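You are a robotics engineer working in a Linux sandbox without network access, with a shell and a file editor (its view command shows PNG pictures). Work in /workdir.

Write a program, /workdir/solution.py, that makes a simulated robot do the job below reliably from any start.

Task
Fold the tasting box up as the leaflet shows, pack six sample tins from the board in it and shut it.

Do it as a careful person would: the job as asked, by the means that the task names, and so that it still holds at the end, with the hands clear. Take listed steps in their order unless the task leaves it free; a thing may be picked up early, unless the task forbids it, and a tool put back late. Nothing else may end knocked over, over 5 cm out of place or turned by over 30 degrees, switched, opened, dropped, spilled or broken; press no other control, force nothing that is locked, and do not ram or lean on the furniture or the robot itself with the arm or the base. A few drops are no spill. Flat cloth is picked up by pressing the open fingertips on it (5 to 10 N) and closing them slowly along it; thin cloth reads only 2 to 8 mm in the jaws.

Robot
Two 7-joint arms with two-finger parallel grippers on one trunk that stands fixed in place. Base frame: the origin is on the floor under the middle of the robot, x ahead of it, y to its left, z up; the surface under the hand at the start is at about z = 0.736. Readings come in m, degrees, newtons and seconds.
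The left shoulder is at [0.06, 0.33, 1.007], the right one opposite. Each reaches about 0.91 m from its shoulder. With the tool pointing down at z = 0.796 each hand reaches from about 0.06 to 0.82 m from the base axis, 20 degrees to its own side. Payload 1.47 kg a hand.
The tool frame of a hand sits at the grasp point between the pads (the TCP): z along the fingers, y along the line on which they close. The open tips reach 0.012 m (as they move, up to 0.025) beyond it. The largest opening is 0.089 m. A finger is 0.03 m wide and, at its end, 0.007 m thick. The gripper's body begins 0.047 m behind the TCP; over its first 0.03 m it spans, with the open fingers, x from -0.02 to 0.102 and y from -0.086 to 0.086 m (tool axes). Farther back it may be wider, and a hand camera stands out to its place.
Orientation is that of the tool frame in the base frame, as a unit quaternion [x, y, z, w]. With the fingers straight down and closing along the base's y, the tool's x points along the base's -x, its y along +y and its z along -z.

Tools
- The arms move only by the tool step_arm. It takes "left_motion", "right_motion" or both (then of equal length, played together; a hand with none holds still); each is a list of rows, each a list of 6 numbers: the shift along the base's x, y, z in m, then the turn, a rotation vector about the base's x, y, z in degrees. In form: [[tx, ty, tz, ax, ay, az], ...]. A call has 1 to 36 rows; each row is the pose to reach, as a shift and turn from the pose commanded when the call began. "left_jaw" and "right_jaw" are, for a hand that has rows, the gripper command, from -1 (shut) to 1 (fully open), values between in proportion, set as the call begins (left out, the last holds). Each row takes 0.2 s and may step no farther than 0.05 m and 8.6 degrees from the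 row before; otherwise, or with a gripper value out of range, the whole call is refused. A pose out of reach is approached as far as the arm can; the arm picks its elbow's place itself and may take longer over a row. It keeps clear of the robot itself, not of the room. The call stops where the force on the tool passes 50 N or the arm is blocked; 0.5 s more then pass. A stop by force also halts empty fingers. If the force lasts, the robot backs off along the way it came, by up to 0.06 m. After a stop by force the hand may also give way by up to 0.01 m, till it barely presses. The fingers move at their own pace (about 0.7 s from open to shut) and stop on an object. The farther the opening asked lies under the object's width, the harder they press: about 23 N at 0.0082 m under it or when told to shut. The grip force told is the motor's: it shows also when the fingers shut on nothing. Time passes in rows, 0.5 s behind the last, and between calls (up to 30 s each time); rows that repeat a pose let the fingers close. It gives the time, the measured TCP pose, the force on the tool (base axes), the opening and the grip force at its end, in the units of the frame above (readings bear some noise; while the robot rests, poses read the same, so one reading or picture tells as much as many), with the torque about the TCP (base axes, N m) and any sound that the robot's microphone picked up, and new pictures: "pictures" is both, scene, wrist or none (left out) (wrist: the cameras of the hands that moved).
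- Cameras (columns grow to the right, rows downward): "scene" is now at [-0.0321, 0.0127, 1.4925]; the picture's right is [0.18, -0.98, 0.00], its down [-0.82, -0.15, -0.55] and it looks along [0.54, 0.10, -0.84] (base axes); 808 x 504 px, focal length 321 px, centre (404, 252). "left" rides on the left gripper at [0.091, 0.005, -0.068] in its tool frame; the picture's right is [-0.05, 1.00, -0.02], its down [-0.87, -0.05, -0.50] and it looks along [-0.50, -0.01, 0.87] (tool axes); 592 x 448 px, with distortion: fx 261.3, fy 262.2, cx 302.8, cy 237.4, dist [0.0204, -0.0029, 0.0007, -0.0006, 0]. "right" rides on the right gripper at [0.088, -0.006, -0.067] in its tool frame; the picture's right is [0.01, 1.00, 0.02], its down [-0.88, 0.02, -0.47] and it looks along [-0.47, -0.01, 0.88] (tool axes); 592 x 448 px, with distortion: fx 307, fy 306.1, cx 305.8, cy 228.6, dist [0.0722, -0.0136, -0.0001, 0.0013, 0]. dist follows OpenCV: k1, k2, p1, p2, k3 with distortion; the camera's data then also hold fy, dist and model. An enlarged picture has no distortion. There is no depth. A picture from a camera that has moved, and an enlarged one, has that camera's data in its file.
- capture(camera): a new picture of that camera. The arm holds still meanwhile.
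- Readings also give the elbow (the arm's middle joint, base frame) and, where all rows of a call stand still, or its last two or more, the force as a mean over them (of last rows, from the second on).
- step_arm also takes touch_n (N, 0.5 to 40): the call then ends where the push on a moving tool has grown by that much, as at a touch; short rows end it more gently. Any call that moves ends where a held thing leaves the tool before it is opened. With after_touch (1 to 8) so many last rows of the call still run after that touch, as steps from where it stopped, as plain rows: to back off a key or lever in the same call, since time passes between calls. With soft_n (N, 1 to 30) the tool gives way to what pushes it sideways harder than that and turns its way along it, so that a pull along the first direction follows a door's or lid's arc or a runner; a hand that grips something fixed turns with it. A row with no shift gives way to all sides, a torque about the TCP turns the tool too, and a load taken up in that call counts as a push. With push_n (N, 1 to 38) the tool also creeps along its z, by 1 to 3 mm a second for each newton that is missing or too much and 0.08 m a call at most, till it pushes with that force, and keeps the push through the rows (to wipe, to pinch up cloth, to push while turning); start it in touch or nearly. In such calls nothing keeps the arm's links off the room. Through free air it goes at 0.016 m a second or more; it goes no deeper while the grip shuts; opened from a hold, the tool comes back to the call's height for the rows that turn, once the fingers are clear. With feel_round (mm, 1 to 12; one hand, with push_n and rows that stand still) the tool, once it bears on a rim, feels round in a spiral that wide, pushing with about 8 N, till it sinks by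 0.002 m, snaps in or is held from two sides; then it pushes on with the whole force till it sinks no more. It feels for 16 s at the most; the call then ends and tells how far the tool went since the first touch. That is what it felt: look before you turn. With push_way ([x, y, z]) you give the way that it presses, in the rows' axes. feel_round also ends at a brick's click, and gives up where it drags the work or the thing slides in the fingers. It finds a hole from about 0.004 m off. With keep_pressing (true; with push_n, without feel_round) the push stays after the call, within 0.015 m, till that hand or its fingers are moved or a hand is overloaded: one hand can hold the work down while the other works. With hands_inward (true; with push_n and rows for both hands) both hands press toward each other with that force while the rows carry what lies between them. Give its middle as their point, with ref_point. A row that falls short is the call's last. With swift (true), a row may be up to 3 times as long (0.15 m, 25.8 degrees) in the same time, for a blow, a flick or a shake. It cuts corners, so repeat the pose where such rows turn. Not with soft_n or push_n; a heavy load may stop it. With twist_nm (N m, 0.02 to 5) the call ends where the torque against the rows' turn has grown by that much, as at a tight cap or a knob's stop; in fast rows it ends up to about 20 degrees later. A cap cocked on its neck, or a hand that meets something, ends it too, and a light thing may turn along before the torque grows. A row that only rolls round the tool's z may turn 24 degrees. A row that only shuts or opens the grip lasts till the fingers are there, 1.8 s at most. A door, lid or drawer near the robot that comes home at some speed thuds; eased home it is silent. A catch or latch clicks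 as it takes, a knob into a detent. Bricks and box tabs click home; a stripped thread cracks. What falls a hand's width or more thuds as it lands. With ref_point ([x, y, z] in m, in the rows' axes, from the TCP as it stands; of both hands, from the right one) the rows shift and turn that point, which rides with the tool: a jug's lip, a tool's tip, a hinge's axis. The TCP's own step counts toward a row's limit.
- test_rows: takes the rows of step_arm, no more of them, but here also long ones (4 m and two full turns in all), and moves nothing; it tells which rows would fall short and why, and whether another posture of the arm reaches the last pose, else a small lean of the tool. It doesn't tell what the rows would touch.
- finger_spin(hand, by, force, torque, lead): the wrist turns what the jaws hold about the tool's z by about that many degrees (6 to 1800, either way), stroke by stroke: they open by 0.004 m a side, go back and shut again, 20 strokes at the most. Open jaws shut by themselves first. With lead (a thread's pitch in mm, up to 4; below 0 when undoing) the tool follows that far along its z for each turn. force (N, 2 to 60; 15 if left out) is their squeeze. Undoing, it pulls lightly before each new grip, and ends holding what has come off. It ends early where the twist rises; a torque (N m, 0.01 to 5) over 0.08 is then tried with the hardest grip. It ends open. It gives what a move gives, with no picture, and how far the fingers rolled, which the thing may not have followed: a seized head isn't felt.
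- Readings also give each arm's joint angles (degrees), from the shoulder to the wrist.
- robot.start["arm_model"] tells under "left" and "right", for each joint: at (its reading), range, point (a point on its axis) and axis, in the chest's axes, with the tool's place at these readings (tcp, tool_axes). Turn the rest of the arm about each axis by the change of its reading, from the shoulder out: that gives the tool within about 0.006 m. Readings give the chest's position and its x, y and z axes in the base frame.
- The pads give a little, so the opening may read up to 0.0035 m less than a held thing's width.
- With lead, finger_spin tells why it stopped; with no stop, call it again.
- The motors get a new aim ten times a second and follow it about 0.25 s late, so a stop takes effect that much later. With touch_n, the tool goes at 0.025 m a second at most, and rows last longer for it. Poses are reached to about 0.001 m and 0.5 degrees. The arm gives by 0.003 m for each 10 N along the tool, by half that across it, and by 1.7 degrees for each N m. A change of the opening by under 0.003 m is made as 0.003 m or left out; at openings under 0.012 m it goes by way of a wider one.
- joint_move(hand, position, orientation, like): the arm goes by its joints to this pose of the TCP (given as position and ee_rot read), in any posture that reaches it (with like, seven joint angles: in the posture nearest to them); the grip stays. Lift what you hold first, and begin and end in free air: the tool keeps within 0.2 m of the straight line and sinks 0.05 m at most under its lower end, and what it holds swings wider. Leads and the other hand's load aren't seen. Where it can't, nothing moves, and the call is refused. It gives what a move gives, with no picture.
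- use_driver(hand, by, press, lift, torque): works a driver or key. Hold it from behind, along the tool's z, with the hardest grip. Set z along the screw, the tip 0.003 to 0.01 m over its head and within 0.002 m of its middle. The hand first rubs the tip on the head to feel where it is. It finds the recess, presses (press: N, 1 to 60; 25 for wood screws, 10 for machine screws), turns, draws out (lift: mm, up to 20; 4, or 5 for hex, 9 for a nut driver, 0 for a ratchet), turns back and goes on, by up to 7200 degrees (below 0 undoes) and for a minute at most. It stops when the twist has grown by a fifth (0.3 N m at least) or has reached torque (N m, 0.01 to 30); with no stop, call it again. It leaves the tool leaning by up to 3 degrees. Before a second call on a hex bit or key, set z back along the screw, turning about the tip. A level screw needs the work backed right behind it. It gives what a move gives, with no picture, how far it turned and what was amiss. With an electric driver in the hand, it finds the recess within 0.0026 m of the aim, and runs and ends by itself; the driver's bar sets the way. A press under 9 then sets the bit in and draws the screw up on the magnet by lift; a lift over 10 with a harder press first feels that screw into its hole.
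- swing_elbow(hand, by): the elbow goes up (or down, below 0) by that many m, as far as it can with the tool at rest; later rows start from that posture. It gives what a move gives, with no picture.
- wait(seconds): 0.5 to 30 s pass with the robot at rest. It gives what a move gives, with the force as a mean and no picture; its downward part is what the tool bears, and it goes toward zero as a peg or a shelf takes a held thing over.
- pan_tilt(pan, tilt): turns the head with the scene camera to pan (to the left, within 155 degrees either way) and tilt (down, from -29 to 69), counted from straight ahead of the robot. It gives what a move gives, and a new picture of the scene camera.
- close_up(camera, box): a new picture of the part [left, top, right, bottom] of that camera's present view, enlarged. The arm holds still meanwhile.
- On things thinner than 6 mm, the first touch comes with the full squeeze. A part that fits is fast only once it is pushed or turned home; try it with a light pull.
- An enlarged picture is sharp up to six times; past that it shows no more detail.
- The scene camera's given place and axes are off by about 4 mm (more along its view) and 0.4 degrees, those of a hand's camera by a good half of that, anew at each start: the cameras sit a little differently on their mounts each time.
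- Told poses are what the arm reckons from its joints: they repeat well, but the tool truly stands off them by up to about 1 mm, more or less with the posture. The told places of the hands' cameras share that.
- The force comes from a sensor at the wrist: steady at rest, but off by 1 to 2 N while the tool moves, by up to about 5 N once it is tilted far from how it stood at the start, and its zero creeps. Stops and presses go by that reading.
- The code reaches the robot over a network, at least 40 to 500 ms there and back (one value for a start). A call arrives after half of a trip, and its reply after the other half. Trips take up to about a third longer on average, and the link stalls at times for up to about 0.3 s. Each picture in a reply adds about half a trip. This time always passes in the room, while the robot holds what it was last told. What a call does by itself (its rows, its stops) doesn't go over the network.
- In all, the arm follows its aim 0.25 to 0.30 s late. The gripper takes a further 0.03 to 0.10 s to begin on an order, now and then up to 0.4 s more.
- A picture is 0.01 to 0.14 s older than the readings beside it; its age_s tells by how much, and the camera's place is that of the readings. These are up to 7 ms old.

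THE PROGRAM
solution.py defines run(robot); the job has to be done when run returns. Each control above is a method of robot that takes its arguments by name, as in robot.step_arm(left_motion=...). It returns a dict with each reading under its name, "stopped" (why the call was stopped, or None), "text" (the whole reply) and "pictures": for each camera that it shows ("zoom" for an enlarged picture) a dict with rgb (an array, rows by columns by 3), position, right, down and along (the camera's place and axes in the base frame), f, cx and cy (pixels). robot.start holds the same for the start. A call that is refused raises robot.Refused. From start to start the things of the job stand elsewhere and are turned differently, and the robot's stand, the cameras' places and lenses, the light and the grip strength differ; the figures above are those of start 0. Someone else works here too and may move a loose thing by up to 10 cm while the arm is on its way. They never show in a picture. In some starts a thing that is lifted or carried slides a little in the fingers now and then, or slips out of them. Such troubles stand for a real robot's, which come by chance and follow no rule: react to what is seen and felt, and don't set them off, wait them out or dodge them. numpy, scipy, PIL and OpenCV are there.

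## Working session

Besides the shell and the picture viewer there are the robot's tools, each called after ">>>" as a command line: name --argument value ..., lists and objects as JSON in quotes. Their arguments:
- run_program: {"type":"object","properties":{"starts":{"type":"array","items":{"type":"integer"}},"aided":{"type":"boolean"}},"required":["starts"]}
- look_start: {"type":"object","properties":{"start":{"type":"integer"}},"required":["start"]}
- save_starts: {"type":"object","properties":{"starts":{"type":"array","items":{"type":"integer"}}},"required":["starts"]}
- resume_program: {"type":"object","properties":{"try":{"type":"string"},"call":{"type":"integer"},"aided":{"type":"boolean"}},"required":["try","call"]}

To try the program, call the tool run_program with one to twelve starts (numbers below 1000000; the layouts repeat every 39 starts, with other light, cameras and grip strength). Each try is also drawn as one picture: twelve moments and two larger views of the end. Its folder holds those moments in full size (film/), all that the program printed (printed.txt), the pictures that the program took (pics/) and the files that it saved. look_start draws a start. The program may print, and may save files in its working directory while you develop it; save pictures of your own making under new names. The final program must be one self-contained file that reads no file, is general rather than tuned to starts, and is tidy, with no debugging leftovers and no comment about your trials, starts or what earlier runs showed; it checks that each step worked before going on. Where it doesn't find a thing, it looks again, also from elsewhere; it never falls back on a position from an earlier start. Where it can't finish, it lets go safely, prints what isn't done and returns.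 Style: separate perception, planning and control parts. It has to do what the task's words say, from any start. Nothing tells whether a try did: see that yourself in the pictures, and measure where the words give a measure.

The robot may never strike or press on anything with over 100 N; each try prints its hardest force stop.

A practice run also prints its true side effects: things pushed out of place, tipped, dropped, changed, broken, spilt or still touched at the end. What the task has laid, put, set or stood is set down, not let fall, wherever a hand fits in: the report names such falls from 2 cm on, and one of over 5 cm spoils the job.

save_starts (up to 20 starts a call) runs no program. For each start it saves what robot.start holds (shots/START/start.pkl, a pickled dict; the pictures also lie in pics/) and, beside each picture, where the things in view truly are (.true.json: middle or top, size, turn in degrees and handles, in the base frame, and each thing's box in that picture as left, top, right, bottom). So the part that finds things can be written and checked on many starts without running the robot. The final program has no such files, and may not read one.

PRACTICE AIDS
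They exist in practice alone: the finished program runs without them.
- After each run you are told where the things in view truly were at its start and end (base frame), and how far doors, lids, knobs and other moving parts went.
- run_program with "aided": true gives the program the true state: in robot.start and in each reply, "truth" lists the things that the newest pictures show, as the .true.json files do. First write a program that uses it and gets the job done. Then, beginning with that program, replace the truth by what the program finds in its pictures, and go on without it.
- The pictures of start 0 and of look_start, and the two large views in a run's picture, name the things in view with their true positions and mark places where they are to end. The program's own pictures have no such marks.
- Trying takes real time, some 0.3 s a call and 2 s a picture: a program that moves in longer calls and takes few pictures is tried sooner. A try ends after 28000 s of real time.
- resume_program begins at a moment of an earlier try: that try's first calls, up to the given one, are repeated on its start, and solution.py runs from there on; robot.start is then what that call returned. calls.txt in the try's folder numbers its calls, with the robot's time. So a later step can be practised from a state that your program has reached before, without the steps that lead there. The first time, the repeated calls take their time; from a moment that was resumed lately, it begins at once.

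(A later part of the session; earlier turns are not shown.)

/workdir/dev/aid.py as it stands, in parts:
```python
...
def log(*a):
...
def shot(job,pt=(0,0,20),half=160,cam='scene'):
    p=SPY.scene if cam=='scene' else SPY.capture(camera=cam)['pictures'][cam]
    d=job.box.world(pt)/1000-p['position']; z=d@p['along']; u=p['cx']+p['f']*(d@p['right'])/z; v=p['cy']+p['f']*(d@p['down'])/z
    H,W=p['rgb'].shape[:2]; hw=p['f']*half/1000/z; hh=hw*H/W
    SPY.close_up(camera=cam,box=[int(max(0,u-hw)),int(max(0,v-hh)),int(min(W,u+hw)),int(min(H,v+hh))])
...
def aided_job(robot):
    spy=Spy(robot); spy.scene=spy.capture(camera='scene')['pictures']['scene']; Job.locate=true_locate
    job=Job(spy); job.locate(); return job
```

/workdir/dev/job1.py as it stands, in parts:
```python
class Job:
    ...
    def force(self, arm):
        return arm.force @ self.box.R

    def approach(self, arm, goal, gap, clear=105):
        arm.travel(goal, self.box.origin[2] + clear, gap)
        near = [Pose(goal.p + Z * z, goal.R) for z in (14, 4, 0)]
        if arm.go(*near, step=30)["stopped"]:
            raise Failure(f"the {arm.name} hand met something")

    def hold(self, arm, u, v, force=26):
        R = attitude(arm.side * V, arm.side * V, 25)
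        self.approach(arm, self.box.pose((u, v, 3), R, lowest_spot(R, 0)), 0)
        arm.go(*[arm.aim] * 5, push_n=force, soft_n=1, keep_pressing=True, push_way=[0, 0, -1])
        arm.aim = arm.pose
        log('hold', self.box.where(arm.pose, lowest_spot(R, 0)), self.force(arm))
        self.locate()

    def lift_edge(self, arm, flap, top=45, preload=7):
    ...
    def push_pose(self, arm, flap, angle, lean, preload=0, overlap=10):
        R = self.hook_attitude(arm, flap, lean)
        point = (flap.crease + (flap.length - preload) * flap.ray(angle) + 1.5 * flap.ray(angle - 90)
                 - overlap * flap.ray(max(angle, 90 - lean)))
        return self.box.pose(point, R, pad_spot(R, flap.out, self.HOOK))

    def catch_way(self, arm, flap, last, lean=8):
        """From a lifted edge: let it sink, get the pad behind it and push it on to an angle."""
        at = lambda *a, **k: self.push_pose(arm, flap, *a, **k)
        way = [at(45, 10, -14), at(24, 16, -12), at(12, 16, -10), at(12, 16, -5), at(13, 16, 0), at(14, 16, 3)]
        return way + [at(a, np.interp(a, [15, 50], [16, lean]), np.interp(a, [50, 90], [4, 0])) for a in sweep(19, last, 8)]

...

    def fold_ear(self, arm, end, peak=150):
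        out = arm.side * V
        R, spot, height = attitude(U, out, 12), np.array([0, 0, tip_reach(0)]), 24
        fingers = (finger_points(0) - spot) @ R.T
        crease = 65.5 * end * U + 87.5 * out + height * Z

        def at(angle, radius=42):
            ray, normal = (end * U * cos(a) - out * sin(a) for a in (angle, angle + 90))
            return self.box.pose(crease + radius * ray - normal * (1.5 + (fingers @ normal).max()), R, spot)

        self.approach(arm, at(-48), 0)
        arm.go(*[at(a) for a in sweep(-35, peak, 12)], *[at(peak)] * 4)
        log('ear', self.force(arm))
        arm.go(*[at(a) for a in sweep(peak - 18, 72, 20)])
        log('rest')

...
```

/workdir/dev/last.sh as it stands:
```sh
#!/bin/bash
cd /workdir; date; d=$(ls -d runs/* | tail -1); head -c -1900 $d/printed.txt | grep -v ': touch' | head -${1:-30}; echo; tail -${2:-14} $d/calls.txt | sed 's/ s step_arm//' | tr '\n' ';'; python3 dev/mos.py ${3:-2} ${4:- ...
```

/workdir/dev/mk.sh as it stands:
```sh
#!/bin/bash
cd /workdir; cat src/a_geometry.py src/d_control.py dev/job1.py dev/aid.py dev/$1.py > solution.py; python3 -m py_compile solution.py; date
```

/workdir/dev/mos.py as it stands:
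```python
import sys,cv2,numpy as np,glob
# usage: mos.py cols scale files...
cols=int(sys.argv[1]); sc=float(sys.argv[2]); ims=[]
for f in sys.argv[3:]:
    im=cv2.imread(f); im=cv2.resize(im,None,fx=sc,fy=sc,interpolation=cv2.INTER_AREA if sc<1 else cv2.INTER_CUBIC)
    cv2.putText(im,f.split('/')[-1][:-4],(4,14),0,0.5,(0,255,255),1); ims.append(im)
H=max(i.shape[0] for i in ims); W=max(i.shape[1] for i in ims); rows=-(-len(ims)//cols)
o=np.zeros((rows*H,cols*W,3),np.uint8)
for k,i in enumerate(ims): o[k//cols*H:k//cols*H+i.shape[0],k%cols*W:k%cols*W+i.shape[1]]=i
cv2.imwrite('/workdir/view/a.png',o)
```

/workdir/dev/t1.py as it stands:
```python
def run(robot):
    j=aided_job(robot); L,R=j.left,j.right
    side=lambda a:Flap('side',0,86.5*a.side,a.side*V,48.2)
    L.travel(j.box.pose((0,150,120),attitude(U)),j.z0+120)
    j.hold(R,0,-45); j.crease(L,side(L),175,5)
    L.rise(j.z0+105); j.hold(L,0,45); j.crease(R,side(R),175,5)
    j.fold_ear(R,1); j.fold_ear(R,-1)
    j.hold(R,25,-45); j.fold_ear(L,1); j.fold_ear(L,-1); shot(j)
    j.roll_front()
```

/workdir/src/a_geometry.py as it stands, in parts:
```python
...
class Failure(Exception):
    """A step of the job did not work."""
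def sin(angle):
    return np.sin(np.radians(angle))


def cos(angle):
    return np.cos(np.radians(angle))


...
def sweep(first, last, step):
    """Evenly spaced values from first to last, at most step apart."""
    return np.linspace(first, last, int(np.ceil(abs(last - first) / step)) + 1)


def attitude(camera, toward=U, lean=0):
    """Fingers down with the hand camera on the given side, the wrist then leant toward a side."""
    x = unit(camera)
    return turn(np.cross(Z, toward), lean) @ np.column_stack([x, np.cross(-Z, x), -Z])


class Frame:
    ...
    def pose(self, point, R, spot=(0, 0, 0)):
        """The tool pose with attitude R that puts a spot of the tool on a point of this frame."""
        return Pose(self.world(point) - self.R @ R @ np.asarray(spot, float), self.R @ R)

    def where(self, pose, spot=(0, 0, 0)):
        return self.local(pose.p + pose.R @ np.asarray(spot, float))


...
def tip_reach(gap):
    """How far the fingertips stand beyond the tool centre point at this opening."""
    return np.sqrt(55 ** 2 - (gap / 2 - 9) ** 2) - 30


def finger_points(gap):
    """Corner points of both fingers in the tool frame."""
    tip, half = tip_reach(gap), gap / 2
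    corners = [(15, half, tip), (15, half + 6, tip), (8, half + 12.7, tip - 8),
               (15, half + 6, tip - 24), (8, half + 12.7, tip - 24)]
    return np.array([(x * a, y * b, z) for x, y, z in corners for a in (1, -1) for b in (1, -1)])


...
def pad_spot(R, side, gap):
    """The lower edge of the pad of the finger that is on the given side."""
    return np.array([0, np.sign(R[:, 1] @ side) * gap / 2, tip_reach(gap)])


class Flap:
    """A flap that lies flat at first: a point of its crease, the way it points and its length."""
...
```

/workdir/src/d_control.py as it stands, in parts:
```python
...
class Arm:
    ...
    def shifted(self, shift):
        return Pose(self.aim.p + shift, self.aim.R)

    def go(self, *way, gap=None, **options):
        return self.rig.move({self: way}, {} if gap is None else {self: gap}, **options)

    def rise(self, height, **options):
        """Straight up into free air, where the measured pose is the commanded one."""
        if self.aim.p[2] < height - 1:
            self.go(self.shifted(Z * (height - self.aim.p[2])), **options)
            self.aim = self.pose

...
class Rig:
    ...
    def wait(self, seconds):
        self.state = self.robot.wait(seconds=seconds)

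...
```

>>> run_program --starts '[13,22,25]' --aided true

```text
start 13: the program crashed; ended at 125 s after 54 calls; force stops 0; side effects: taster is still touched; picture: runs/025_start13/film.png
truly, at the start (base frame, m): tasting box middle [0.436, 0.176, 0.751], turned -83.0 degrees; sample tin middle [0.509, -0.175, 0.77], turned -141.0 degrees; tasting box inside top [0.438, 0.176, 0.752], turned -83.0 degrees; sample tin middle [0.432, -0.082, 0.77], turned -55.0 degrees; sample tin middle [0.381, -0.142, 0.77], turned -37.0 degrees; sample tin middle [0.522, -0.061, 0.77], turned -97.0 degrees; sample tin middle [0.383, -0.072, 0.77], turned -166.0 degrees; sample tin middle [0.435, -0.175, 0.77], turned -123.0 degrees; tasting box right side middle [0.449, 0.066, 0.751], turned to 0.0 degrees (shut 90.0, open 0.0); tasting box back wall middle [0.529, 0.187, 0.751], turned to -0.0 degrees (shut 90.0, open 0.0); tasting box front wall middle [0.344, 0.165, 0.751], turned to -0.0 degrees (shut 90.0, open 0.0); tasting box right back ear middle [0.541, 0.077, 0.751], turned to 0.0 degrees (shut 90.0, open 0.0); tasting box right front ear middle [0.355, 0.055, 0.751], turned to -0.0 degrees (shut 90.0, open 0.0); tasting box wall top middle [0.317, 0.162, 0.751], turned to -0.0 degrees (shut 90.0, open 0.0); tasting box left side middle [0.424, 0.286, 0.751], turned to 0.0 degrees (shut 90.0, open 0.0); tasting box inner wall middle [0.29, 0.159, 0.751], turned to -0.0 degrees (shut 90.0, open 0.0)
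truly, at the end (base frame, m): tasting box middle [0.441, 0.177, 0.751], turned -84.0 degrees; sample tin middle [0.509, -0.175, 0.77], turned -141.0 degrees; tasting box inside top [0.443, 0.177, 0.752], turned -84.0 degrees; sample tin middle [0.432, -0.082, 0.77], turned -55.0 degrees; sample tin middle [0.381, -0.142, 0.77], turned -37.0 degrees; sample tin middle [0.522, -0.061, 0.77], turned -97.0 degrees; sample tin middle [0.383, -0.072, 0.77], turned -166.0 degrees; sample tin middle [0.435, -0.175, 0.77], turned -123.0 degrees; tasting box right back ear middle [0.519, 0.121, 0.778], turned to 77.8 degrees (shut 90.0, open 0.0); tasting box right side middle [0.451, 0.087, 0.775], turned to 81.9 degrees (shut 90.0, open 0.0); tasting box inner wall middle [0.294, 0.16, 0.751], turned to -0.0 degrees (shut 90.0, open 0.0); tasting box wall top middle [0.321, 0.163, 0.751], turned to -0.0 degrees (shut 90.0, open 0.0); tasting box front wall middle [0.348, 0.166, 0.751], turned to 0.0 degrees (shut 90.0, open 0.0); tasting box back wall middle [0.534, 0.187, 0.751], turned to 0.1 degrees (shut 90.0, open 0.0); tasting box left front ear middle [0.364, 0.23, 0.779], turned to 80.4 degrees (shut 90.0, open 0.0); tasting box right front ear middle [0.377, 0.107, 0.779], turned to 78.6 degrees (shut 90.0, open 0.0)
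truly, parts that move: tasting box right side turns from 90 (shut) to 0 (open) degrees: 0 at the start, 0 to 160.4 on the way, 81.9 at the end; tasting box back wall turns from 90 (shut) to 0 (open) degrees: -0 at the start, -0 to 0.1 on the way, 0.1 at the end; tasting box front wall turns from 90 (shut) to 0 (open) degrees: -0 at the start, -0 to -0 on the way, 0 at the end; tasting box right back ear turns from 90 (shut) to 0 (open) degrees: 0 at the start, -77.2 to 146.4 on the way, 77.8 at the end; tasting box right front ear turns from 90 (shut) to 0 (open) degrees: -0 at the start, -77.3 to 148.1 on the way, 78.6 at the end; tasting box wall top turns from 90 (shut) to 0 (open) degrees: -0 at the start, -0 to -0 on the way, -0 at the end; tasting box left side turns from 90 (shut) to 0 (open) degrees: 0 at the start, 0 to 161.1 on the way, 83.6 at the end; tasting box inner wall turns from 90 (shut) to 0 (open) degrees: -0 at the start, -0 to -0 on the way, -0 at the end
10 hold [  1.1 -44.1   2.8] [-2.7 -2.  24. ]  box(0.437, 0.176, -83.0, 0)
14 seat [ -0.4 141.2   0.5] [-4.2  2.6  8.5] 
18 lift [ -0.  121.9  30.4] [-1.5 12.1  4.4]  Ls=37
25 peak [-7.2 10.9 20.3]  Ls=161 Lfe=-78 Lbe=-78 box(0.438, 0.175, -83.0, 0)
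31 dwell [-7.  10.5 20.2]  Lfe=-79 Lbe=-79
33 rest [0.1 0.3 0. ]  Ls=94 Lfe=-44 Lbe=-44
39 hold [-0.4 44.5  2.9] [ 0.1 -0.3 22.3]  box(0.438, 0.176, -83.0, 0)
44 seat [   0.2 -139.6    1.5] [-2.  -0.6  5.7] 
48 lift [   0.8 -122.8   29.8] [-2.2 -9.2  2.8]  Rs=37
55 peak [-5.2 -7.  17. ]  Rs=160 Rbe=-73 Rfe=-73 box(0.439, 0.176, -83.0, 0)
60 dwell [-3.8 -6.4 15.6]  Rbe=-77 Rfe=-77
63 rest [0.2 0.1 0.3]  Rs=94 Rbe=-43 Rfe=-43
73 ear [0.  0.4 0.5]  Rs=83 Rbe=146 box(0.439, 0.177, -83.0, 0)
74 rest  Rbe=78
84 ear [-0.3  0.3  0.5]  Rs=84 Rfe=148
85 rest  Rs=82 Rfe=79
92 hold [ 26.5 -43.8   2.7] [-1.  -0.3 22.9] 
101 ear [ 0.5 -0.1  0.2]  Ls=85 Lbe=150 box(0.44, 0.176, -83.0, 0)
102 rest  Ls=83 Lbe=80
113 ear [-0.  -0.4  0.2]  Lfe=147
115 rest  Lfe=81
121 seat [-173.8   15.8   -1.4] [-2.5  0.1  1.7]  box(0.441, 0.176, -83.0, 0)
125 lift [-147.9   15.5   31.2] [ 0.2  0.2 -0.1]  box(0.441, 0.177, -84.0, 0)
Traceback (most recent call last):
  File "solution.py", line 389, in run
    j.roll_front()
    ~~~~~~~~~~~~^^
  File "solution.py", line 328, in roll_front
    raise Failure('slip')
<run_path>.Failure: slip

start 22: the program crashed; ended at 141 s after 54 calls; force stops 0; side effects: taster is still touched; picture: runs/025_start22/film.png
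truly, at the start (base frame, m): tasting box middle [0.419, 0.236, 0.745], turned -94.0 degrees; sample tin middle [0.389, 0.051, 0.764], turned -117.0 degrees; tasting box inside top [0.421, 0.236, 0.746], turned -94.0 degrees; sample tin middle [0.537, 0.011, 0.764], turned 153.0 degrees; sample tin middle [0.355, -0.047, 0.764], turned -120.0 degrees; sample tin middle [0.505, -0.092, 0.764], turned -77.0 degrees; sample tin middle [0.406, -0.047, 0.764], turned 88.0 degrees; sample tin middle [0.429, 0.012, 0.764], turned -89.0 degrees; tasting box front wall middle [0.326, 0.243, 0.745], turned to -0.0 degrees (shut 90.0, open 0.0); board middle [0.441, -0.017, 0.749], turned -106.0 degrees; tasting box right side middle [0.412, 0.126, 0.745], turned to 0.0 degrees (shut 90.0, open 0.0); tasting box wall top middle [0.299, 0.244, 0.745], turned to -0.0 degrees (shut 90.0, open 0.0); tasting box back wall middle [0.512, 0.229, 0.745], turned to -0.0 degrees (shut 90.0, open 0.0); tasting box left side middle [0.427, 0.346, 0.745], turned to 0.0 degrees (shut 90.0, open 0.0); tasting box right front ear middle [0.317, 0.132, 0.745], turned to -0.0 degrees (shut 90.0, open 0.0); tasting box inner wall middle [0.272, 0.246, 0.745], turned to 0.0 degrees (shut 90.0, open 0.0)
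truly, at the end (base frame, m): tasting box middle [0.424, 0.239, 0.745], turned -93.0 degrees; sample tin middle [0.389, 0.051, 0.764], turned -117.0 degrees; tasting box inside top [0.426, 0.239, 0.746], turned -93.0 degrees; sample tin middle [0.537, 0.011, 0.764], turned 153.0 degrees; sample tin middle [0.355, -0.047, 0.764], turned -120.0 degrees; sample tin middle [0.505, -0.092, 0.764], turned -77.0 degrees; sample tin middle [0.406, -0.047, 0.764], turned 88.0 degrees; sample tin middle [0.429, 0.012, 0.764], turned -89.0 degrees; tasting box right side middle [0.42, 0.15, 0.769], turned to 82.7 degrees (shut 90.0, open 0.0); tasting box right back ear middle [0.491, 0.172, 0.772], turned to 80.7 degrees (shut 90.0, open 0.0); tasting box back wall middle [0.518, 0.234, 0.745], turned to 0.0 degrees (shut 90.0, open 0.0); tasting box right front ear middle [0.35, 0.182, 0.772], turned to 78.0 degrees (shut 90.0, open 0.0); tasting box left back ear middle [0.499, 0.298, 0.772], turned to 79.2 degrees (shut 90.0, open 0.0); tasting box front wall middle [0.331, 0.244, 0.745], turned to -0.0 degrees (shut 90.0, open 0.0); tasting box left side middle [0.429, 0.329, 0.769], turned to 82.3 degrees (shut 90.0, open 0.0); tasting box left front ear middle [0.357, 0.304, 0.773], turned to 78.9 degrees (shut 90.0, open 0.0)
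truly, parts that move: tasting box front wall turns from 90 (shut) to 0 (open) degrees: -0 at the start, -0 to 0.1 on the way, -0 at the end; tasting box right side turns from 90 (shut) to 0 (open) degrees: 0 at the start, 0 to 160.4 on the way, 82.7 at the end; tasting box wall top turns from 90 (shut) to 0 (open) degrees: -0 at the start, -0 to -0 on the way, 0 at the end; tasting box back wall turns from 90 (shut) to 0 (open) degrees: -0 at the start, -0 to 0.2 on the way, 0 at the end; tasting box left side turns from 90 (shut) to 0 (open) degrees: 0 at the start, 0 to 160.7 on the way, 82.3 at the end; tasting box right front ear turns from 90 (shut) to 0 (open) degrees: -0 at the start, -77.2 to 144.7 on the way, 78 at the end; tasting box inner wall turns from 90 (shut) to 0 (open) degrees: 0 at the start, 0 to 0 on the way, -0 at the end; tasting box left back ear turns from 90 (shut) to 0 (open) degrees: 0 at the start, -78.1 to 147.6 on the way, 79.2 at the end
11 hold [  1.2 -43.3   2.8] [-2.1 -2.3 23.9]  box(0.42, 0.238, -94.0, 0)
16 seat [  1.2 140.8   0.4] [-0.8  0.4  4.6] 
20 lift [  0.5 122.1  30.8] [-1.9 10.1  3.3]  Ls=38 box(0.421, 0.238, -94.0, 0)
28 peak [-5.1 10.9 16.4]  Ls=160 Lbe=-74 Lfe=-74 box(0.421, 0.236, -94.0, 0)
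33 dwell [-4.8 10.2 16.2]  Lbe=-78 Lfe=-78
36 rest [-0.3 -0.2 -0.4]  Ls=94 Lbe=-44 Lfe=-44
44 hold [ 0.  45.8  2.7] [ 1.4 -1.6 19.7]  box(0.422, 0.236, -94.0, 0)
52 seat [  -0.  -139.2    1.3] [-1.1 -1.4  4.9]  box(0.422, 0.237, -94.0, 0)
56 lift [   0.8 -121.6   30. ] [ -1.2 -10.    2.8]  Rs=37
62 peak [-3.8 -9.9 14.4]  Rs=160 Rfe=-72 Rbe=-72 box(0.422, 0.238, -94.0, 0)
68 dwell [-3.2 -8.5 14.1]  Rs=160 Rfe=-77 Rbe=-77
71 rest [ 0.1 -0.1 -0.1]  Rs=94 Rfe=-43 Rbe=-43
81 ear [-0.   0.6  0.2]  Rs=83 Rbe=151 box(0.423, 0.24, -93.0, 0)
83 rest  Rbe=81
94 ear [0.2 0.5 0.1]  Rs=84 Rfe=145 box(0.423, 0.239, -93.0, 0)
96 rest  Rs=83 Rfe=78
104 hold [ 25.1 -44.8   2.8] [-0.9 -0.5 21.8] 
115 ear [ 0.3 -0.7  0.5]  Ls=84 Lbe=148 box(0.424, 0.238, -93.0, 0)
116 rest  Ls=83 Lbe=79
127 ear [-0.8 -0.6  0.4]  Ls=84 Lfe=147 box(0.424, 0.239, -93.0, 0)
129 rest  Lfe=79
  > left hand out of reach, approached as far as the arm can: row 1 (row 1: the arm would meet the robot's body; short by 0.028 m and 0.0 degrees)
  > left hand out of reach, approached as far as the arm can: row 2 (row 2: the arm would meet the robot's body; short by 0.005 m and 0.0 degrees)
136 seat [-173.1   14.7   75.8] [-0.3 -0.4  0.3] 
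140 lift [-90.9  14.6 160.6] [ 0.1 -0.4  0.1]  Ls=82
Traceback (most recent call last):
  File "solution.py", line 389, in run
    j.roll_front()
    ~~~~~~~~~~~~^^
  File "solution.py", line 328, in roll_front
    raise Failure('slip')
<run_path>.Failure: slip

start 25: the program crashed; ended at 79 s after 32 calls; force stops 1, the hardest at 60 N; side effects: taster is still touched; picture: runs/025_start25/film.png
truly, at the start (base frame, m): tasting box middle [0.448, 0.067, 0.733], turned -103.0 degrees; sample tin middle [0.345, -0.206, 0.752], turned 45.0 degrees; tasting box inside top [0.45, 0.067, 0.735], turned -103.0 degrees; sample tin middle [0.49, -0.159, 0.752], turned -70.0 degrees; sample tin middle [0.387, -0.155, 0.752], turned 94.0 degrees; sample tin middle [0.437, -0.229, 0.752], turned -102.0 degrees; sample tin middle [0.534, -0.192, 0.752], turned 169.0 degrees; sample tin middle [0.519, -0.261, 0.752], turned -180.0 degrees; burr spring middle [0.505, -0.522, 0.738], turned -114.0 degrees; tasting box front wall middle [0.357, 0.088, 0.733], turned to -0.0 degrees (shut 90.0, open 0.0); tasting box wall top middle [0.33, 0.094, 0.733], turned to -0.0 degrees (shut 90.0, open 0.0); cone burr middle [0.571, -0.615, 0.747], turned -113.0 degrees; tasting box right front ear middle [0.332, -0.02, 0.733], turned to -0.0 degrees (shut 90.0, open 0.0); tasting box inner wall middle [0.304, 0.099, 0.733], turned to -0.0 degrees (shut 90.0, open 0.0); tasting box right side middle [0.424, -0.041, 0.733], turned to 0.0 degrees (shut 90.0, open 0.0); ring burr middle [0.464, -0.667, 0.741], turned -79.0 degrees
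truly, at the end (base frame, m): tasting box middle [0.454, 0.073, 0.733], turned -102.0 degrees; sample tin middle [0.345, -0.206, 0.752], turned 45.0 degrees; tasting box inside top [0.455, 0.072, 0.735], turned -102.0 degrees; sample tin middle [0.49, -0.159, 0.752], turned -70.0 degrees; sample tin middle [0.387, -0.155, 0.752], turned 94.0 degrees; sample tin middle [0.437, -0.229, 0.752], turned -102.0 degrees; sample tin middle [0.534, -0.192, 0.752], turned 169.0 degrees; sample tin middle [0.519, -0.261, 0.752], turned -180.0 degrees; tasting box right front ear middle [0.346, -0.017, 0.755], turned to -42.6 degrees (shut 90.0, open 0.0); tasting box left side middle [0.471, 0.156, 0.758], turned to 93.7 degrees (shut 90.0, open 0.0); tasting box right side middle [0.436, -0.015, 0.757], turned to 83.1 degrees (shut 90.0, open 0.0); tasting box front wall middle [0.362, 0.091, 0.734], turned to 0.1 degrees (shut 90.0, open 0.0); tasting box back wall middle [0.545, 0.054, 0.734], turned to 0.0 degrees (shut 90.0, open 0.0); tasting box left back ear middle [0.558, 0.157, 0.759], turned to -43.2 degrees (shut 90.0, open 0.0); tasting box left front ear middle [0.389, 0.193, 0.759], turned to -43.1 degrees (shut 90.0, open 0.0); tasting box right back ear middle [0.509, -0.003, 0.76], turned to 81.1 degrees (shut 90.0, open 0.0)
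truly, parts that move: tasting box front wall turns from 90 (shut) to 0 (open) degrees: -0 at the start, -0 to 0.1 on the way, 0.1 at the end; tasting box wall top turns from 90 (shut) to 0 (open) degrees: -0 at the start, -0 to -0 on the way, -0 at the end; tasting box right front ear turns from 90 (shut) to 0 (open) degrees: -0 at the start, -78.9 to -0 on the way, -42.6 at the end; tasting box inner wall turns from 90 (shut) to 0 (open) degrees: -0 at the start, -0 to -0 on the way, -0 at the end; tasting box right side turns from 90 (shut) to 0 (open) degrees: 0 at the start, 0 to 160.9 on the way, 83.1 at the end; tasting box left side turns from 90 (shut) to 0 (open) degrees: 0 at the start, 0 to 160.6 on the way, 93.7 at the end; tasting box left back ear turns from 90 (shut) to 0 (open) degrees: 0 at the start, -77.8 to 0 on the way, -43.2 at the end; tasting box left front ear turns from 90 (shut) to 0 (open) degrees: -0 at the start, -77.9 to -0 on the way, -43.1 at the end
9 hold [  0.3 -43.8   2.7] [-0.3  0.9 22. ]  box(0.449, 0.068, -103.0, 0)
14 seat [  0.  140.7   1.3] [-2.8  0.8  7.4] 
18 lift [  0.2 121.9  31.3] [-1.1  9.1  2.5]  Ls=38
24 peak [-5.   8.9 15.7]  Ls=160 Lbe=-73 Lfe=-73
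30 dwell [-4.5  7.9 16.1]  Lbe=-78 Lfe=-78 box(0.449, 0.067, -103.0, 0)
32 rest [-0.2 -0.  -0.1]  Ls=94 Lbe=-43 Lfe=-43
38 hold [ 0.5 44.5  3.3] [-0.2 -1.7 21.9] 
44 seat [   0.  -138.8    0.9] [-2.2 -1.1  7.1] 
48 lift [   0.1 -121.9   28.9] [ -0.4 -10.6   2.9]  Rs=36 box(0.449, 0.068, -103.0, 0)
54 peak [-4.3 -9.5 19.3]  Rfe=-77 Rs=161 Rbe=-77 box(0.45, 0.068, -103.0, 0)
60 dwell [-3.8 -9.1 18.9]  Rfe=-79 Rbe=-79
63 rest [ 0.2  0.4 -0.2]  Rfe=-44 Rs=94 Rbe=-44
72 ear [ 0.1  1.  -0.3]  Rs=83 Rbe=153 box(0.452, 0.07, -101.0, 0)
74 rest  Rbe=81
  > stopped in row 4 (right hand): the force on the tool passed its limit at 60 N (the readings are from after the stop); the commanded pose is now the measured one
Traceback (most recent call last):
  File "solution.py", line 387, in run
    j.fold_ear(R,1); j.fold_ear(R,-1)
                     ~~~~~~~~~~^^^^^^
  File "solution.py", line 318, in fold_ear
    self.approach(arm, at(-48), 0)
    ~~~~~~~~~~~~~^^^^^^^^^^^^^^^^^
  File "solution.py", line 252, in approach
    raise Failure(f"the {arm.name} hand met something")
<run_path>.Failure: the right hand met something
```

```bash
cd /workdir
sed -n 24,32p runs/025_start13/calls.txt
cat > dev/t2.py <<'E'
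def run(robot):
    j=aided_job(robot); L,R=j.left,j.right
    arm=R; out=-V; self=j
    def ear(end,peak,height,radius):
        Rr, spot = attitude(U, out, 12), np.array([0, 0, tip_reach(0)])
        fingers = (finger_points(0) - spot) @ Rr.T
        crease = 65.5 * end * U + 87.5 * out + height * Z
        def at(angle):
            ray, normal = (end * U * cos(a) - out * sin(a) for a in (angle, angle + 90))
            return self.box.pose(crease + radius * ray - normal * (1.5 + (fingers @ normal).max()), Rr, spot)
        self.approach(arm, at(-62), 0); a0=-62
        for a1 in(0,45,80,105,125,peak,110,72):
            arm.go(*[at(a) for a in sweep(a0,a1,12)[1:]]); a0=a1; log(a1,self.force(arm))
    ear(1,150,24,42)
    side=Flap('side',0,-86.5,-V,48.2)
    j.approach(R,j.push_pose(R,side,70,8),34)
    for a in(92,100):
        R.go(j.push_pose(R,side,a,8),step=4); log('nudge',a,j.force(R)); j.rig.wait(2)
        R.go(j.push_pose(R,side,70,8),step=4); log('rest')
E
dev/mk.sh t2
```

```text
24 62.6 s step_arm
25 63.7 s step_arm
26 65.6 s step_arm
27 67.9 s step_arm
28 72.8 s step_arm
29 74.5 s step_arm
30 75.6 s step_arm
31 77.3 s step_arm
32 79.0 s step_arm
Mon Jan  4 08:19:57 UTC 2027
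```

>>> resume_program --try "025_start13" --call 25 --aided true

```text
start 13: the program ran to its end; ended at 95 s after 20 calls; force stops 0; side effects: taster is still touched; picture: runs/026_start13/film.png
truly, at the start (base frame, m): tasting box middle [0.436, 0.176, 0.751], turned -83.0 degrees; sample tin middle [0.509, -0.175, 0.77], turned -141.0 degrees; tasting box inside top [0.438, 0.176, 0.752], turned -83.0 degrees; sample tin middle [0.432, -0.082, 0.77], turned -55.0 degrees; sample tin middle [0.381, -0.142, 0.77], turned -37.0 degrees; sample tin middle [0.522, -0.061, 0.77], turned -97.0 degrees; sample tin middle [0.383, -0.072, 0.77], turned -166.0 degrees; sample tin middle [0.435, -0.175, 0.77], turned -123.0 degrees; tasting box right side middle [0.449, 0.066, 0.751], turned to 0.0 degrees (shut 90.0, open 0.0); tasting box back wall middle [0.529, 0.187, 0.751], turned to -0.0 degrees (shut 90.0, open 0.0); tasting box front wall middle [0.344, 0.165, 0.751], turned to -0.0 degrees (shut 90.0, open 0.0); tasting box right back ear middle [0.541, 0.077, 0.751], turned to 0.0 degrees (shut 90.0, open 0.0); tasting box right front ear middle [0.355, 0.055, 0.751], turned to -0.0 degrees (shut 90.0, open 0.0); tasting box wall top middle [0.317, 0.162, 0.751], turned to -0.0 degrees (shut 90.0, open 0.0); tasting box left side middle [0.424, 0.286, 0.751], turned to 0.0 degrees (shut 90.0, open 0.0); tasting box inner wall middle [0.29, 0.159, 0.751], turned to -0.0 degrees (shut 90.0, open 0.0)
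truly, at the end (base frame, m): tasting box middle [0.439, 0.177, 0.751], turned -82.0 degrees; sample tin middle [0.509, -0.175, 0.77], turned -141.0 degrees; tasting box inside top [0.441, 0.178, 0.752], turned -82.0 degrees; sample tin middle [0.432, -0.082, 0.77], turned -55.0 degrees; sample tin middle [0.381, -0.142, 0.77], turned -37.0 degrees; sample tin middle [0.522, -0.061, 0.77], turned -97.0 degrees; sample tin middle [0.383, -0.072, 0.77], turned -166.0 degrees; sample tin middle [0.435, -0.175, 0.77], turned -123.0 degrees; tasting box right side middle [0.45, 0.092, 0.775], turned to 92.1 degrees (shut 90.0, open 0.0); tasting box left side middle [0.428, 0.261, 0.775], turned to 94.4 degrees (shut 90.0, open 0.0); tasting box right back ear middle [0.518, 0.128, 0.774], turned to 76.7 degrees (shut 90.0, open 0.0); tasting box right front ear middle [0.367, 0.061, 0.776], turned to -42.7 degrees (shut 90.0, open 0.0); tasting box front wall middle [0.347, 0.165, 0.751], turned to 0.0 degrees (shut 90.0, open 0.0); tasting box left back ear middle [0.51, 0.291, 0.776], turned to -44.1 degrees (shut 90.0, open 0.0); tasting box left front ear middle [0.34, 0.27, 0.776], turned to -44.0 degrees (shut 90.0, open 0.0); tasting box back wall middle [0.532, 0.19, 0.751], turned to 0.0 degrees (shut 90.0, open 0.0)
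truly, parts that move: tasting box right side turns from 90 (shut) to 0 (open) degrees: 0 at the start, 0 to 160.4 on the way, 92.1 at the end; tasting box back wall turns from 90 (shut) to 0 (open) degrees: -0 at the start, -0 to -0 on the way, 0 at the end; tasting box front wall turns from 90 (shut) to 0 (open) degrees: -0 at the start, -0 to -0 on the way, 0 at the end; tasting box right back ear turns from 90 (shut) to 0 (open) degrees: 0 at the start, -77.2 to 149.2 on the way, 76.7 at the end; tasting box right front ear turns from 90 (shut) to 0 (open) degrees: -0 at the start, -77.3 to -0 on the way, -42.7 at the end; tasting box wall top turns from 90 (shut) to 0 (open) degrees: -0 at the start, -0 to -0 on the way, -0 at the end; tasting box left side turns from 90 (shut) to 0 (open) degrees: 0 at the start, 0 to 161.1 on the way, 94.4 at the end; tasting box inner wall turns from 90 (shut) to 0 (open) degrees: -0 at the start, -0 to -0 on the way, -0 at the end
69 0 [-0.2 -0.4  0.4]  Ls=94 Rs=94 Lfe=-44 Lbe=-44 Rbe=-5 Rfe=-43 box(0.439, 0.176, -83.0, 0)
70 45 [ 1.  -7.   0.9]  Rbe=30 box(0.439, 0.177, -83.0, 0)
72 80 [ 0.7 -0.4  0.5]  Rs=92 Rbe=80 box(0.439, 0.177, -82.0, 0)
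73 105 [ 0.8 -0.1 -0.1]  Rbe=109 box(0.439, 0.177, -83.0, 0)
74 125 [0.6 0.1 0.4]  Rbe=129
75 150 [0.4 0.5 0.1]  Rs=83 Rbe=149
77 110 [ 0.6 -0.1  0.2]  Rbe=111
78 72 [ 0.2 -0.   0. ]  Rbe=77
84 nudge 92 [ 0.1 -0.   0.1]  Rs=90
88 rest 
90 nudge 100 [-2.1 -4.9  1.6]  Rs=92
95 rest  box(0.439, 0.177, -82.0, 0)
```

```bash
cd /workdir
python3 - <<'E'
s=open('dev/job1.py').read()
a=s.index('    def fold_ear'); 
s=s[:a]+'''    def fold_ears(self, arm, peak=163):
        out = arm.side * V
        R, spot, height = attitude(U, out, 10), np.array([0, 0, tip_reach(0)]), 26
        fingers = (finger_points(0) - spot) @ R.T

        def at(end, angle, radius=42, rise=0):
            ray, normal = (end * U * cos(a) - out * sin(a) for a in (angle, angle + 90))
            crease = 65.5 * end * U + 87.5 * out + (height + rise) * Z
            return self.box.pose(crease + radius * ray - normal * (1.5 + (fingers @ normal).max()), R, spot)

        for end in (1, -1):
            self.approach(arm, at(end, -48), 0, clear=90)
            arm.go(*[at(end, a) for a in sweep(-30, peak, 13)], *[at(end, peak)] * 5)
            log('ear', self.force(arm))
            arm.go(*[at(end, a) for a in sweep(peak - 18, 76, 20)], at(end, 76, rise=40))
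            log('rest')
        wall = lambda v, z: self.box.pose(v * out + z * Z, R, spot)
        reach = (fingers @ -out).max()
        arm.go(wall(115, 66), wall(115, 60), wall(115, 34), *[wall(v + reach, 34) for v in (100, 94, 90, 86, 86, 86, 100)])
        log('nudged')
        self.locate()

    def roll_front(self):
        arm, v = self.left, 15
        flap = Flap('inner wall', -118.3, v, -U, 50.2)
        if not self.lift_edge(arm, flap, top=48, preload=8):
            raise Failure('slip')
        self.locate()
        arm.go(*self.catch_way(arm, flap, 118, lean=0))
        log('curl', self.force(arm))
        arm.go(*[self.push_pose(arm, flap, a, 0, np.interp(a, [45, 70], [-14, 0])) for a in sweep(100, 45, 18)])
        log('rest')
        self.locate()
        self.roll_in()

    def roll_in(self):
        arm, v, gap = self.left, 15, 36
        flap = Flap('front wall', -69, v, -U, 48.3)
        R = attitude(V)
        spot = pad_spot(R, U, gap)
        fingers = (finger_points(gap) - spot) @ R.T
        fingers = fingers[fingers[:, 0] > -1]

        def at(wall, bend):
            normal = flap.ray(wall + bend + 90)
            top = flap.crease + flap.length * flap.ray(wall) + 6.3 * flap.ray(wall + bend - 10)
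            along = np.interp(wall + bend, [90, 180], [28, 23])
            return self.box.pose(top + along * flap.ray(wall + bend) - normal * ((fingers @ normal).max() - 1), R, spot)

        point = lambda u, z: self.box.pose((u, v, z), R, spot)
        arm.go(point(-172, 60), point(-172, 50), point(-172, 27), point(-160, 27), point(-150, 29), point(-140, 33),
               *[at(a, 88) for a in sweep(4, 60, 7)], gap=gap, step=20)
        log('60', self.force(arm))
        arm.go(*[at(a, 88) for a in sweep(65, 90, 5)])
        log('90', self.force(arm), self.box.where(arm.pose, spot)); shot(self, (-50, 0, 30), 130)
        for z in (42, 32, 22, 14):
            arm.go(point(-39, z), step=4)
            log(z, self.force(arm), self.box.where(arm.pose, spot))
        shot(self, (-50, 0, 30), 130)
        self.right.rise(self.box.origin[2] + 105)
        log('free')
        for g in (24, 14, 0):
            arm.go(point(-39 - (gap - g) / 2, 13), arm.aim if 0 else point(-39 - (gap - g) / 2, 13), gap=g)
            log('gap', arm.gap, self.force(arm))
        shot(self, (-50, 0, 30), 130)
'''
open('dev/job1.py','w').write(s)
E
sed -i 's/,175,5)/,164,5)/g' dev/t1.py; dev/mk.sh t1
```

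```text
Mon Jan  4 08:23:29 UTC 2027
```

>>> run_program --starts '[17]' --aided true

```text
start 17: the program crashed; ended at 58 s after 24 calls; force stops 0; side effects: taster is still touched; picture: runs/027_start17/film.png
truly, at the start (base frame, m): tasting box middle [0.501, 0.084, 0.74], turned -85.0 degrees; sample tin middle [0.51, -0.141, 0.759], turned -31.0 degrees; tasting box inside top [0.503, 0.084, 0.741], turned -85.0 degrees; sample tin middle [0.615, -0.201, 0.759], turned 136.0 degrees; sample tin middle [0.614, -0.107, 0.759], turned -89.0 degrees; sample tin middle [0.449, -0.199, 0.759], turned 122.0 degrees; sample tin middle [0.524, -0.21, 0.759], turned -144.0 degrees; sample tin middle [0.454, -0.116, 0.759], turned 71.0 degrees; tasting box front wall middle [0.408, 0.075, 0.74], turned to -0.0 degrees (shut 90.0, open 0.0); board middle [0.527, -0.163, 0.744], turned -84.0 degrees; tasting box wall top middle [0.381, 0.073, 0.74], turned to -0.0 degrees (shut 90.0, open 0.0); tasting box left front ear middle [0.397, 0.185, 0.74], turned to -0.0 degrees (shut 90.0, open 0.0); tasting box left side middle [0.492, 0.194, 0.74], turned to 0.0 degrees (shut 90.0, open 0.0); tasting box inner wall middle [0.354, 0.071, 0.74], turned to 0.0 degrees (shut 90.0, open 0.0); tasting box back wall middle [0.594, 0.092, 0.74], turned to -0.0 degrees (shut 90.0, open 0.0); tasting box right front ear middle [0.416, -0.035, 0.74], turned to -0.0 degrees (shut 90.0, open 0.0)
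truly, at the end (base frame, m): tasting box middle [0.504, 0.084, 0.74], turned -85.0 degrees; sample tin middle [0.51, -0.141, 0.759], turned -31.0 degrees; tasting box inside top [0.505, 0.084, 0.741], turned -85.0 degrees; sample tin middle [0.615, -0.201, 0.759], turned 136.0 degrees; sample tin middle [0.614, -0.107, 0.759], turned -89.0 degrees; sample tin middle [0.449, -0.199, 0.759], turned 122.0 degrees; sample tin middle [0.524, -0.21, 0.759], turned -144.0 degrees; sample tin middle [0.454, -0.116, 0.759], turned 71.0 degrees; tasting box left side middle [0.496, 0.17, 0.764], turned to 90.8 degrees (shut 90.0, open 0.0); tasting box right side middle [0.511, -0.002, 0.764], turned to 90.5 degrees (shut 90.0, open 0.0); tasting box right back ear middle [0.6, -0.009, 0.764], turned to -34.6 degrees (shut 90.0, open 0.0); tasting box right front ear middle [0.423, -0.026, 0.764], turned to -34.6 degrees (shut 90.0, open 0.0); tasting box back wall middle [0.596, 0.093, 0.74], turned to 0.0 degrees (shut 90.0, open 0.0); tasting box front wall middle [0.411, 0.076, 0.74], turned to 0.0 degrees (shut 90.0, open 0.0); tasting box left back ear middle [0.582, 0.194, 0.764], turned to -36.2 degrees (shut 90.0, open 0.0); tasting box left front ear middle [0.405, 0.179, 0.764], turned to -36.2 degrees (shut 90.0, open 0.0)
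truly, parts that move: tasting box front wall turns from 90 (shut) to 0 (open) degrees: -0 at the start, -0 to -0 on the way, 0 at the end; tasting box wall top turns from 90 (shut) to 0 (open) degrees: -0 at the start, -0 to -0 on the way, -0 at the end; tasting box left front ear turns from 90 (shut) to 0 (open) degrees: -0 at the start, -68.6 to -0 on the way, -36.2 at the end; tasting box left side turns from 90 (shut) to 0 (open) degrees: 0 at the start, 0 to 157.7 on the way, 90.8 at the end; tasting box inner wall turns from 90 (shut) to 0 (open) degrees: 0 at the start, 0 to 0 on the way, 0 at the end; tasting box back wall turns from 90 (shut) to 0 (open) degrees: -0 at the start, -0 to -0 on the way, 0 at the end; tasting box right front ear turns from 90 (shut) to 0 (open) degrees: -0 at the start, -67.7 to -0 on the way, -34.6 at the end; tasting box left back ear turns from 90 (shut) to 0 (open) degrees: 0 at the start, -68.5 to 0 on the way, -36.2 at the end
9 hold [  1.2 -44.3   3. ] [-2.  -0.3 22.9]  box(0.502, 0.084, -85.0, 0)
13 seat [ -0.3 140.3   0.8] [-4.3  2.   9.4] 
17 lift [  0.3 122.9  29.7] [-1.1 11.   3.3]  Ls=37
23 peak [-8.   8.9 21. ]  Lfe=-25 Ls=147 Lbe=-25 box(0.503, 0.084, -85.0, 0)
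28 dwell [-1.8  3.6  8.1]  Lfe=-69 Ls=158 Lbe=-68 box(0.503, 0.083, -85.0, 0)
30 rest [-0.1 -0.1  0.1]  Lfe=-36 Ls=91 Lbe=-36 box(0.503, 0.084, -85.0, 0)
36 hold [ 0.6 44.8  2.6] [-1.3 -1.1 21.5] 
42 seat [   0.9 -139.8    1.3] [-2.5 -1.1  6.7] 
45 lift [   0.9 -123.1   29.9] [-2.3 -9.4  2.5]  Rs=36
51 peak [-6.9 -9.4 18. ]  Rfe=-23 Rs=146 Rbe=-23
57 dwell [-0.7 -3.8  6.6]  Rfe=-68 Rs=158 Rbe=-68 box(0.504, 0.084, -85.0, 0)
58 rest [-0.2  0.5  0. ]  Rfe=-35 Rs=90 Rbe=-35
Traceback (most recent call last):
  File "solution.py", line 424, in run
    j.fold_ear(R,1); j.fold_ear(R,-1)
    ^^^^^^^^^^
AttributeError: 'Job' object has no attribute 'fold_ear'. Did you mean: 'fold_ears'?
```

```bash
cd /workdir && dev/last.sh 20 22 2 0.8
```

```text
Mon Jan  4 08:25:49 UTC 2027

3 6.3;4 7.7;5 9.3;6 10.7;7 12.1;8 13.3;9 16.9;10 22.7;11 28.3 s wait;12 30.1;13 30.9;14 32.5;15 33.9;16 35.5;17 37.3;18 38.9;19 40.4;20 41.6;21 45.2;22 51.0;23 56.6 s wait;24 58.4;[ WARN:0@0.011] global loadsave.cpp:275 findDecoder imread_('runs/027_start17/pics/*zoom.png'): can't open/read file: check file path/integrity
Traceback (most recent call last):
  File "/workdir/dev/mos.py", line 5, in <module>
    im=cv2.imread(f); im=cv2.resize(im,None,fx=sc,fy=sc,interpolation=cv2.INTER_AREA if sc<1 else cv2.INTER_CUBIC)
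                         ~~~~~~~~~~^^^^^^^^^^^^^^^^^^^^^^^^^^^^^^^^^^^^^^^^^^^^^^^^^^^^^^^^^^^^^^^^^^^^^^^^^^^^^^^
cv2.error: OpenCV(4.12.0) /io/opencv/modules/imgproc/src/resize.cpp:4208: error: (-215:Assertion failed) !ssize.empty() in function 'resize'
```

```bash
cd /workdir && cat > dev/t2.py <<'E'
def run(robot):
    j=aided_job(robot); L,R=j.left,j.right
    j.fold_ears(R)
    j.hold(R,25,-45); j.fold_ears(L)
    j.roll_front()
E
dev/mk.sh t2
```

```text
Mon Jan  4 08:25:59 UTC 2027
```

>>> resume_program --try "027_start17" --call 24 --aided true

```text
start 17: the program ran to its end; ended at 142 s after 45 calls; force stops 0; side effects: taster left front ear is still touched; picture: runs/028_start17/film.png
truly, at the start (base frame, m): tasting box middle [0.501, 0.084, 0.74], turned -85.0 degrees; sample tin middle [0.51, -0.141, 0.759], turned -31.0 degrees; tasting box inside top [0.503, 0.084, 0.741], turned -85.0 degrees; sample tin middle [0.615, -0.201, 0.759], turned 136.0 degrees; sample tin middle [0.614, -0.107, 0.759], turned -89.0 degrees; sample tin middle [0.449, -0.199, 0.759], turned 122.0 degrees; sample tin middle [0.524, -0.21, 0.759], turned -144.0 degrees; sample tin middle [0.454, -0.116, 0.759], turned 71.0 degrees; tasting box front wall middle [0.408, 0.075, 0.74], turned to -0.0 degrees (shut 90.0, open 0.0); board middle [0.527, -0.163, 0.744], turned -84.0 degrees; tasting box wall top middle [0.381, 0.073, 0.74], turned to -0.0 degrees (shut 90.0, open 0.0); tasting box left front ear middle [0.397, 0.185, 0.74], turned to -0.0 degrees (shut 90.0, open 0.0); tasting box left side middle [0.492, 0.194, 0.74], turned to 0.0 degrees (shut 90.0, open 0.0); tasting box inner wall middle [0.354, 0.071, 0.74], turned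 to 0.0 degrees (shut 90.0, open 0.0); tasting box back wall middle [0.594, 0.092, 0.74], turned to -0.0 degrees (shut 90.0, open 0.0); tasting box right front ear middle [0.416, -0.035, 0.74], turned to -0.0 degrees (shut 90.0, open 0.0)
truly, at the end (base frame, m): tasting box middle [0.504, 0.085, 0.74], turned -85.0 degrees; sample tin middle [0.51, -0.141, 0.759], turned -31.0 degrees; tasting box inside top [0.505, 0.085, 0.742], turned -85.0 degrees; sample tin middle [0.615, -0.201, 0.759], turned 136.0 degrees; sample tin middle [0.614, -0.107, 0.759], turned -89.0 degrees; sample tin middle [0.449, -0.199, 0.759], turned 122.0 degrees; sample tin middle [0.524, -0.21, 0.759], turned -144.0 degrees; sample tin middle [0.454, -0.116, 0.759], turned 71.0 degrees; tasting box left front ear middle [0.433, 0.136, 0.764], turned to 88.6 degrees (shut 90.0, open 0.0); tasting box front wall middle [0.411, 0.077, 0.74], turned to 0.0 degrees (shut 90.0, open 0.0); tasting box wall top middle [0.384, 0.074, 0.74], turned to 5.1 degrees (shut 90.0, open 0.0); tasting box right front ear middle [0.439, 0.022, 0.764], turned to 82.4 degrees (shut 90.0, open 0.0); tasting box inner wall middle [0.366, 0.073, 0.76], turned to 48.7 degrees (shut 90.0, open 0.0); tasting box right side middle [0.511, -0.001, 0.764], turned to 90.7 degrees (shut 90.0, open 0.0); tasting box right back ear middle [0.577, 0.031, 0.764], turned to 84.0 degrees (shut 90.0, open 0.0); tasting box left side middle [0.496, 0.171, 0.764], turned to 90.4 degrees (shut 90.0, open 0.0)
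truly, parts that move: tasting box front wall turns from 90 (shut) to 0 (open) degrees: -0 at the start, -0 to 4.9 on the way, 0 at the end; tasting box wall top turns from 90 (shut) to 0 (open) degrees: -0 at the start, -0 to 18.2 on the way, 5.1 at the end; tasting box left front ear turns from 90 (shut) to 0 (open) degrees: -0 at the start, -68.6 to 155.5 on the way, 88.6 at the end; tasting box left side turns from 90 (shut) to 0 (open) degrees: 0 at the start, 0 to 157.7 on the way, 90.4 at the end; tasting box inner wall turns from 90 (shut) to 0 (open) degrees: 0 at the start, 0 to 100.1 on the way, 48.7 at the end; tasting box back wall turns from 90 (shut) to 0 (open) degrees: -0 at the start, -0 to -0 on the way, 0 at the end; tasting box right front ear turns from 90 (shut) to 0 (open) degrees: -0 at the start, -67.7 to 154.9 on the way, 82.4 at the end; tasting box left back ear turns from 90 (shut) to 0 (open) degrees: 0 at the start, -68.5 to 157.2 on the way, 83.8 at the end
66 ear [0.2 1.  0.2]  Ls=91 Rs=82 Rbe=158 Rfe=-35 Lbe=-36 Lfe=-36 box(0.504, 0.085, -85.0, 0)
68 rest  Rbe=84
76 ear [0.4 0.6 0. ]  Rs=79 Rfe=155
78 rest  Rfe=82
80 nudged  Rs=91
86 hold [ 25.7 -44.    3. ] [-1.7  0.9 22.2] 
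95 ear [-0.4 -1.  -0.3]  Ls=82 Lbe=157 box(0.505, 0.084, -85.0, 0)
98 rest  Lbe=84
106 ear [-0.7 -0.7 -0.1]  Ls=80 Lfe=156
108 rest  Lfe=83
111 nudged  Ls=92
117 seat [-173.7   14.8    1.2] [-2.4  2.9  9.1] 
120 lift [-153.8   16.8   30.9] [-12.7   3.4   5. ]  top=18 in=19 box(0.509, 0.084, -86.0, 0)
125 curl [-3.4 -0.9  1.3]  fw=5 in=100 box(0.511, 0.084, -87.0, 0)
127 rest  fw=1 top=7 in=49
131 60 [-0.3  0.1 -0.2]  Rs=91 fw=0 top=5
133 90 [-0.3 -0.1  0. ] [-39.5  14.7  51.4] 
134 42 [-0.3 -0.6 -0.1] [-39.1  14.5  41.5] 
136 32 [-0.7 -0.5 -0.1] [-38.7  14.7  32. ] 
137 22 [-0.4 -0.6 -0.4] [-39.3  14.7  21.6] 
138 14 [-0.4 -0.5  0.3] [-39.   14.5  13.9] 
139 free  Ls=91 Lfe=85 box(0.508, 0.083, -87.0, 0)
140 gap 24.0 [-0.4 -0.3  0.4]  Lfe=86
141 gap 14.0 [-0.  -0.4  0.1] 
142 gap 3.2 [-0.  -0.3 -0.2]  Lfe=89 box(0.504, 0.085, -85.0, 0)
```

```bash
cd /workdir && dev/last.sh 20 24 2 0.8
```

```text
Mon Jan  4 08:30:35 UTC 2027

46 101.7;47 106.5;48 108.3;49 111.3;50 112.3;51 114.0;52 115.4;53 116.6;54 120.4;55 125.3;56 126.9;57 131.1;58 132.9;59 133.0 s close_up;60 134.2;61 135.6;62 136.8;63 137.8;64 137.8 s close_up;65 139.0;66 140.0;67 141.0;68 142.0;69 142.1 s close_up;
```

```bash
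cd /workdir && python3 - <<'E'
s=open('dev/job1.py').read()
a=s.index('    def roll_front'); b=s.index('    def roll_in')
s=s[:a]+'''    def roll_front(self):
        arm, v = self.left, -46
        if not self.lift_edge(arm, Flap('inner wall', -119.5, v, -U, 52.5), top=52, preload=8):
            raise Failure('slip')
        self.locate()
        flap = Flap('front wall', -69, v, -U, 101.5)
        at = lambda *a: self.push_pose(arm, flap, *a)
        arm.go(at(22, 10, -4), at(16, 18, -16), at(6.5, 18, -14), at(6.5, 18, -6), at(6.5, 18, 0), at(7, 18, 3),
               *[at(a, np.interp(a, [20, 70], [18, 0]), 4) for a in sweep(9, 75, 6)])
        log('up', self.force(arm))
        arm.go(*[at(a, 0, 2) for a in sweep(65, 25, 12)], at(25, 0, -25))
        log('rest')
        self.locate()
        self.roll_in()

'''+s[b:]
a=s.index('        arm.go(point(-172, 60)'); b=s.index("        log('90'")
s=s[:a]+'''        arm.go(at(10, 12), at(10, 12), gap=gap, step=25)
        arm.go(*[at(a, np.interp(a, [20, 60], [15, 35])) for a in sweep(15, 90, 7)])
        log('up', self.force(arm))
        arm.go(*[at(90, a) for a in sweep(42, 90, 8)])
'''+s[b:]
s=s.replace("6.3 * flap.ray(wall + bend - 10)","6.3 * flap.ray(wall + bend / 2)")
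open('dev/job1.py','w').write(s)
E
cat > dev/t2.py <<'E'
def run(robot):
    j=aided_job(robot); L,R=j.left,j.right
    j.roll_front()
E
python3 - <<'E'
s=open('/workdir/dev/job1.py').read()
s=s.replace("        arm.go(at(10, 12), at(10, 12), gap=gap, step=25)\n","        arm.go(arm.shifted(Z * 45), point(-200, 85), point(-200, 22), at(8, 12), gap=gap, step=25)\n")
open('/workdir/dev/job1.py','w').write(s)
E
dev/mk.sh t2
```

```text
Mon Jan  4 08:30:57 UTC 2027
```

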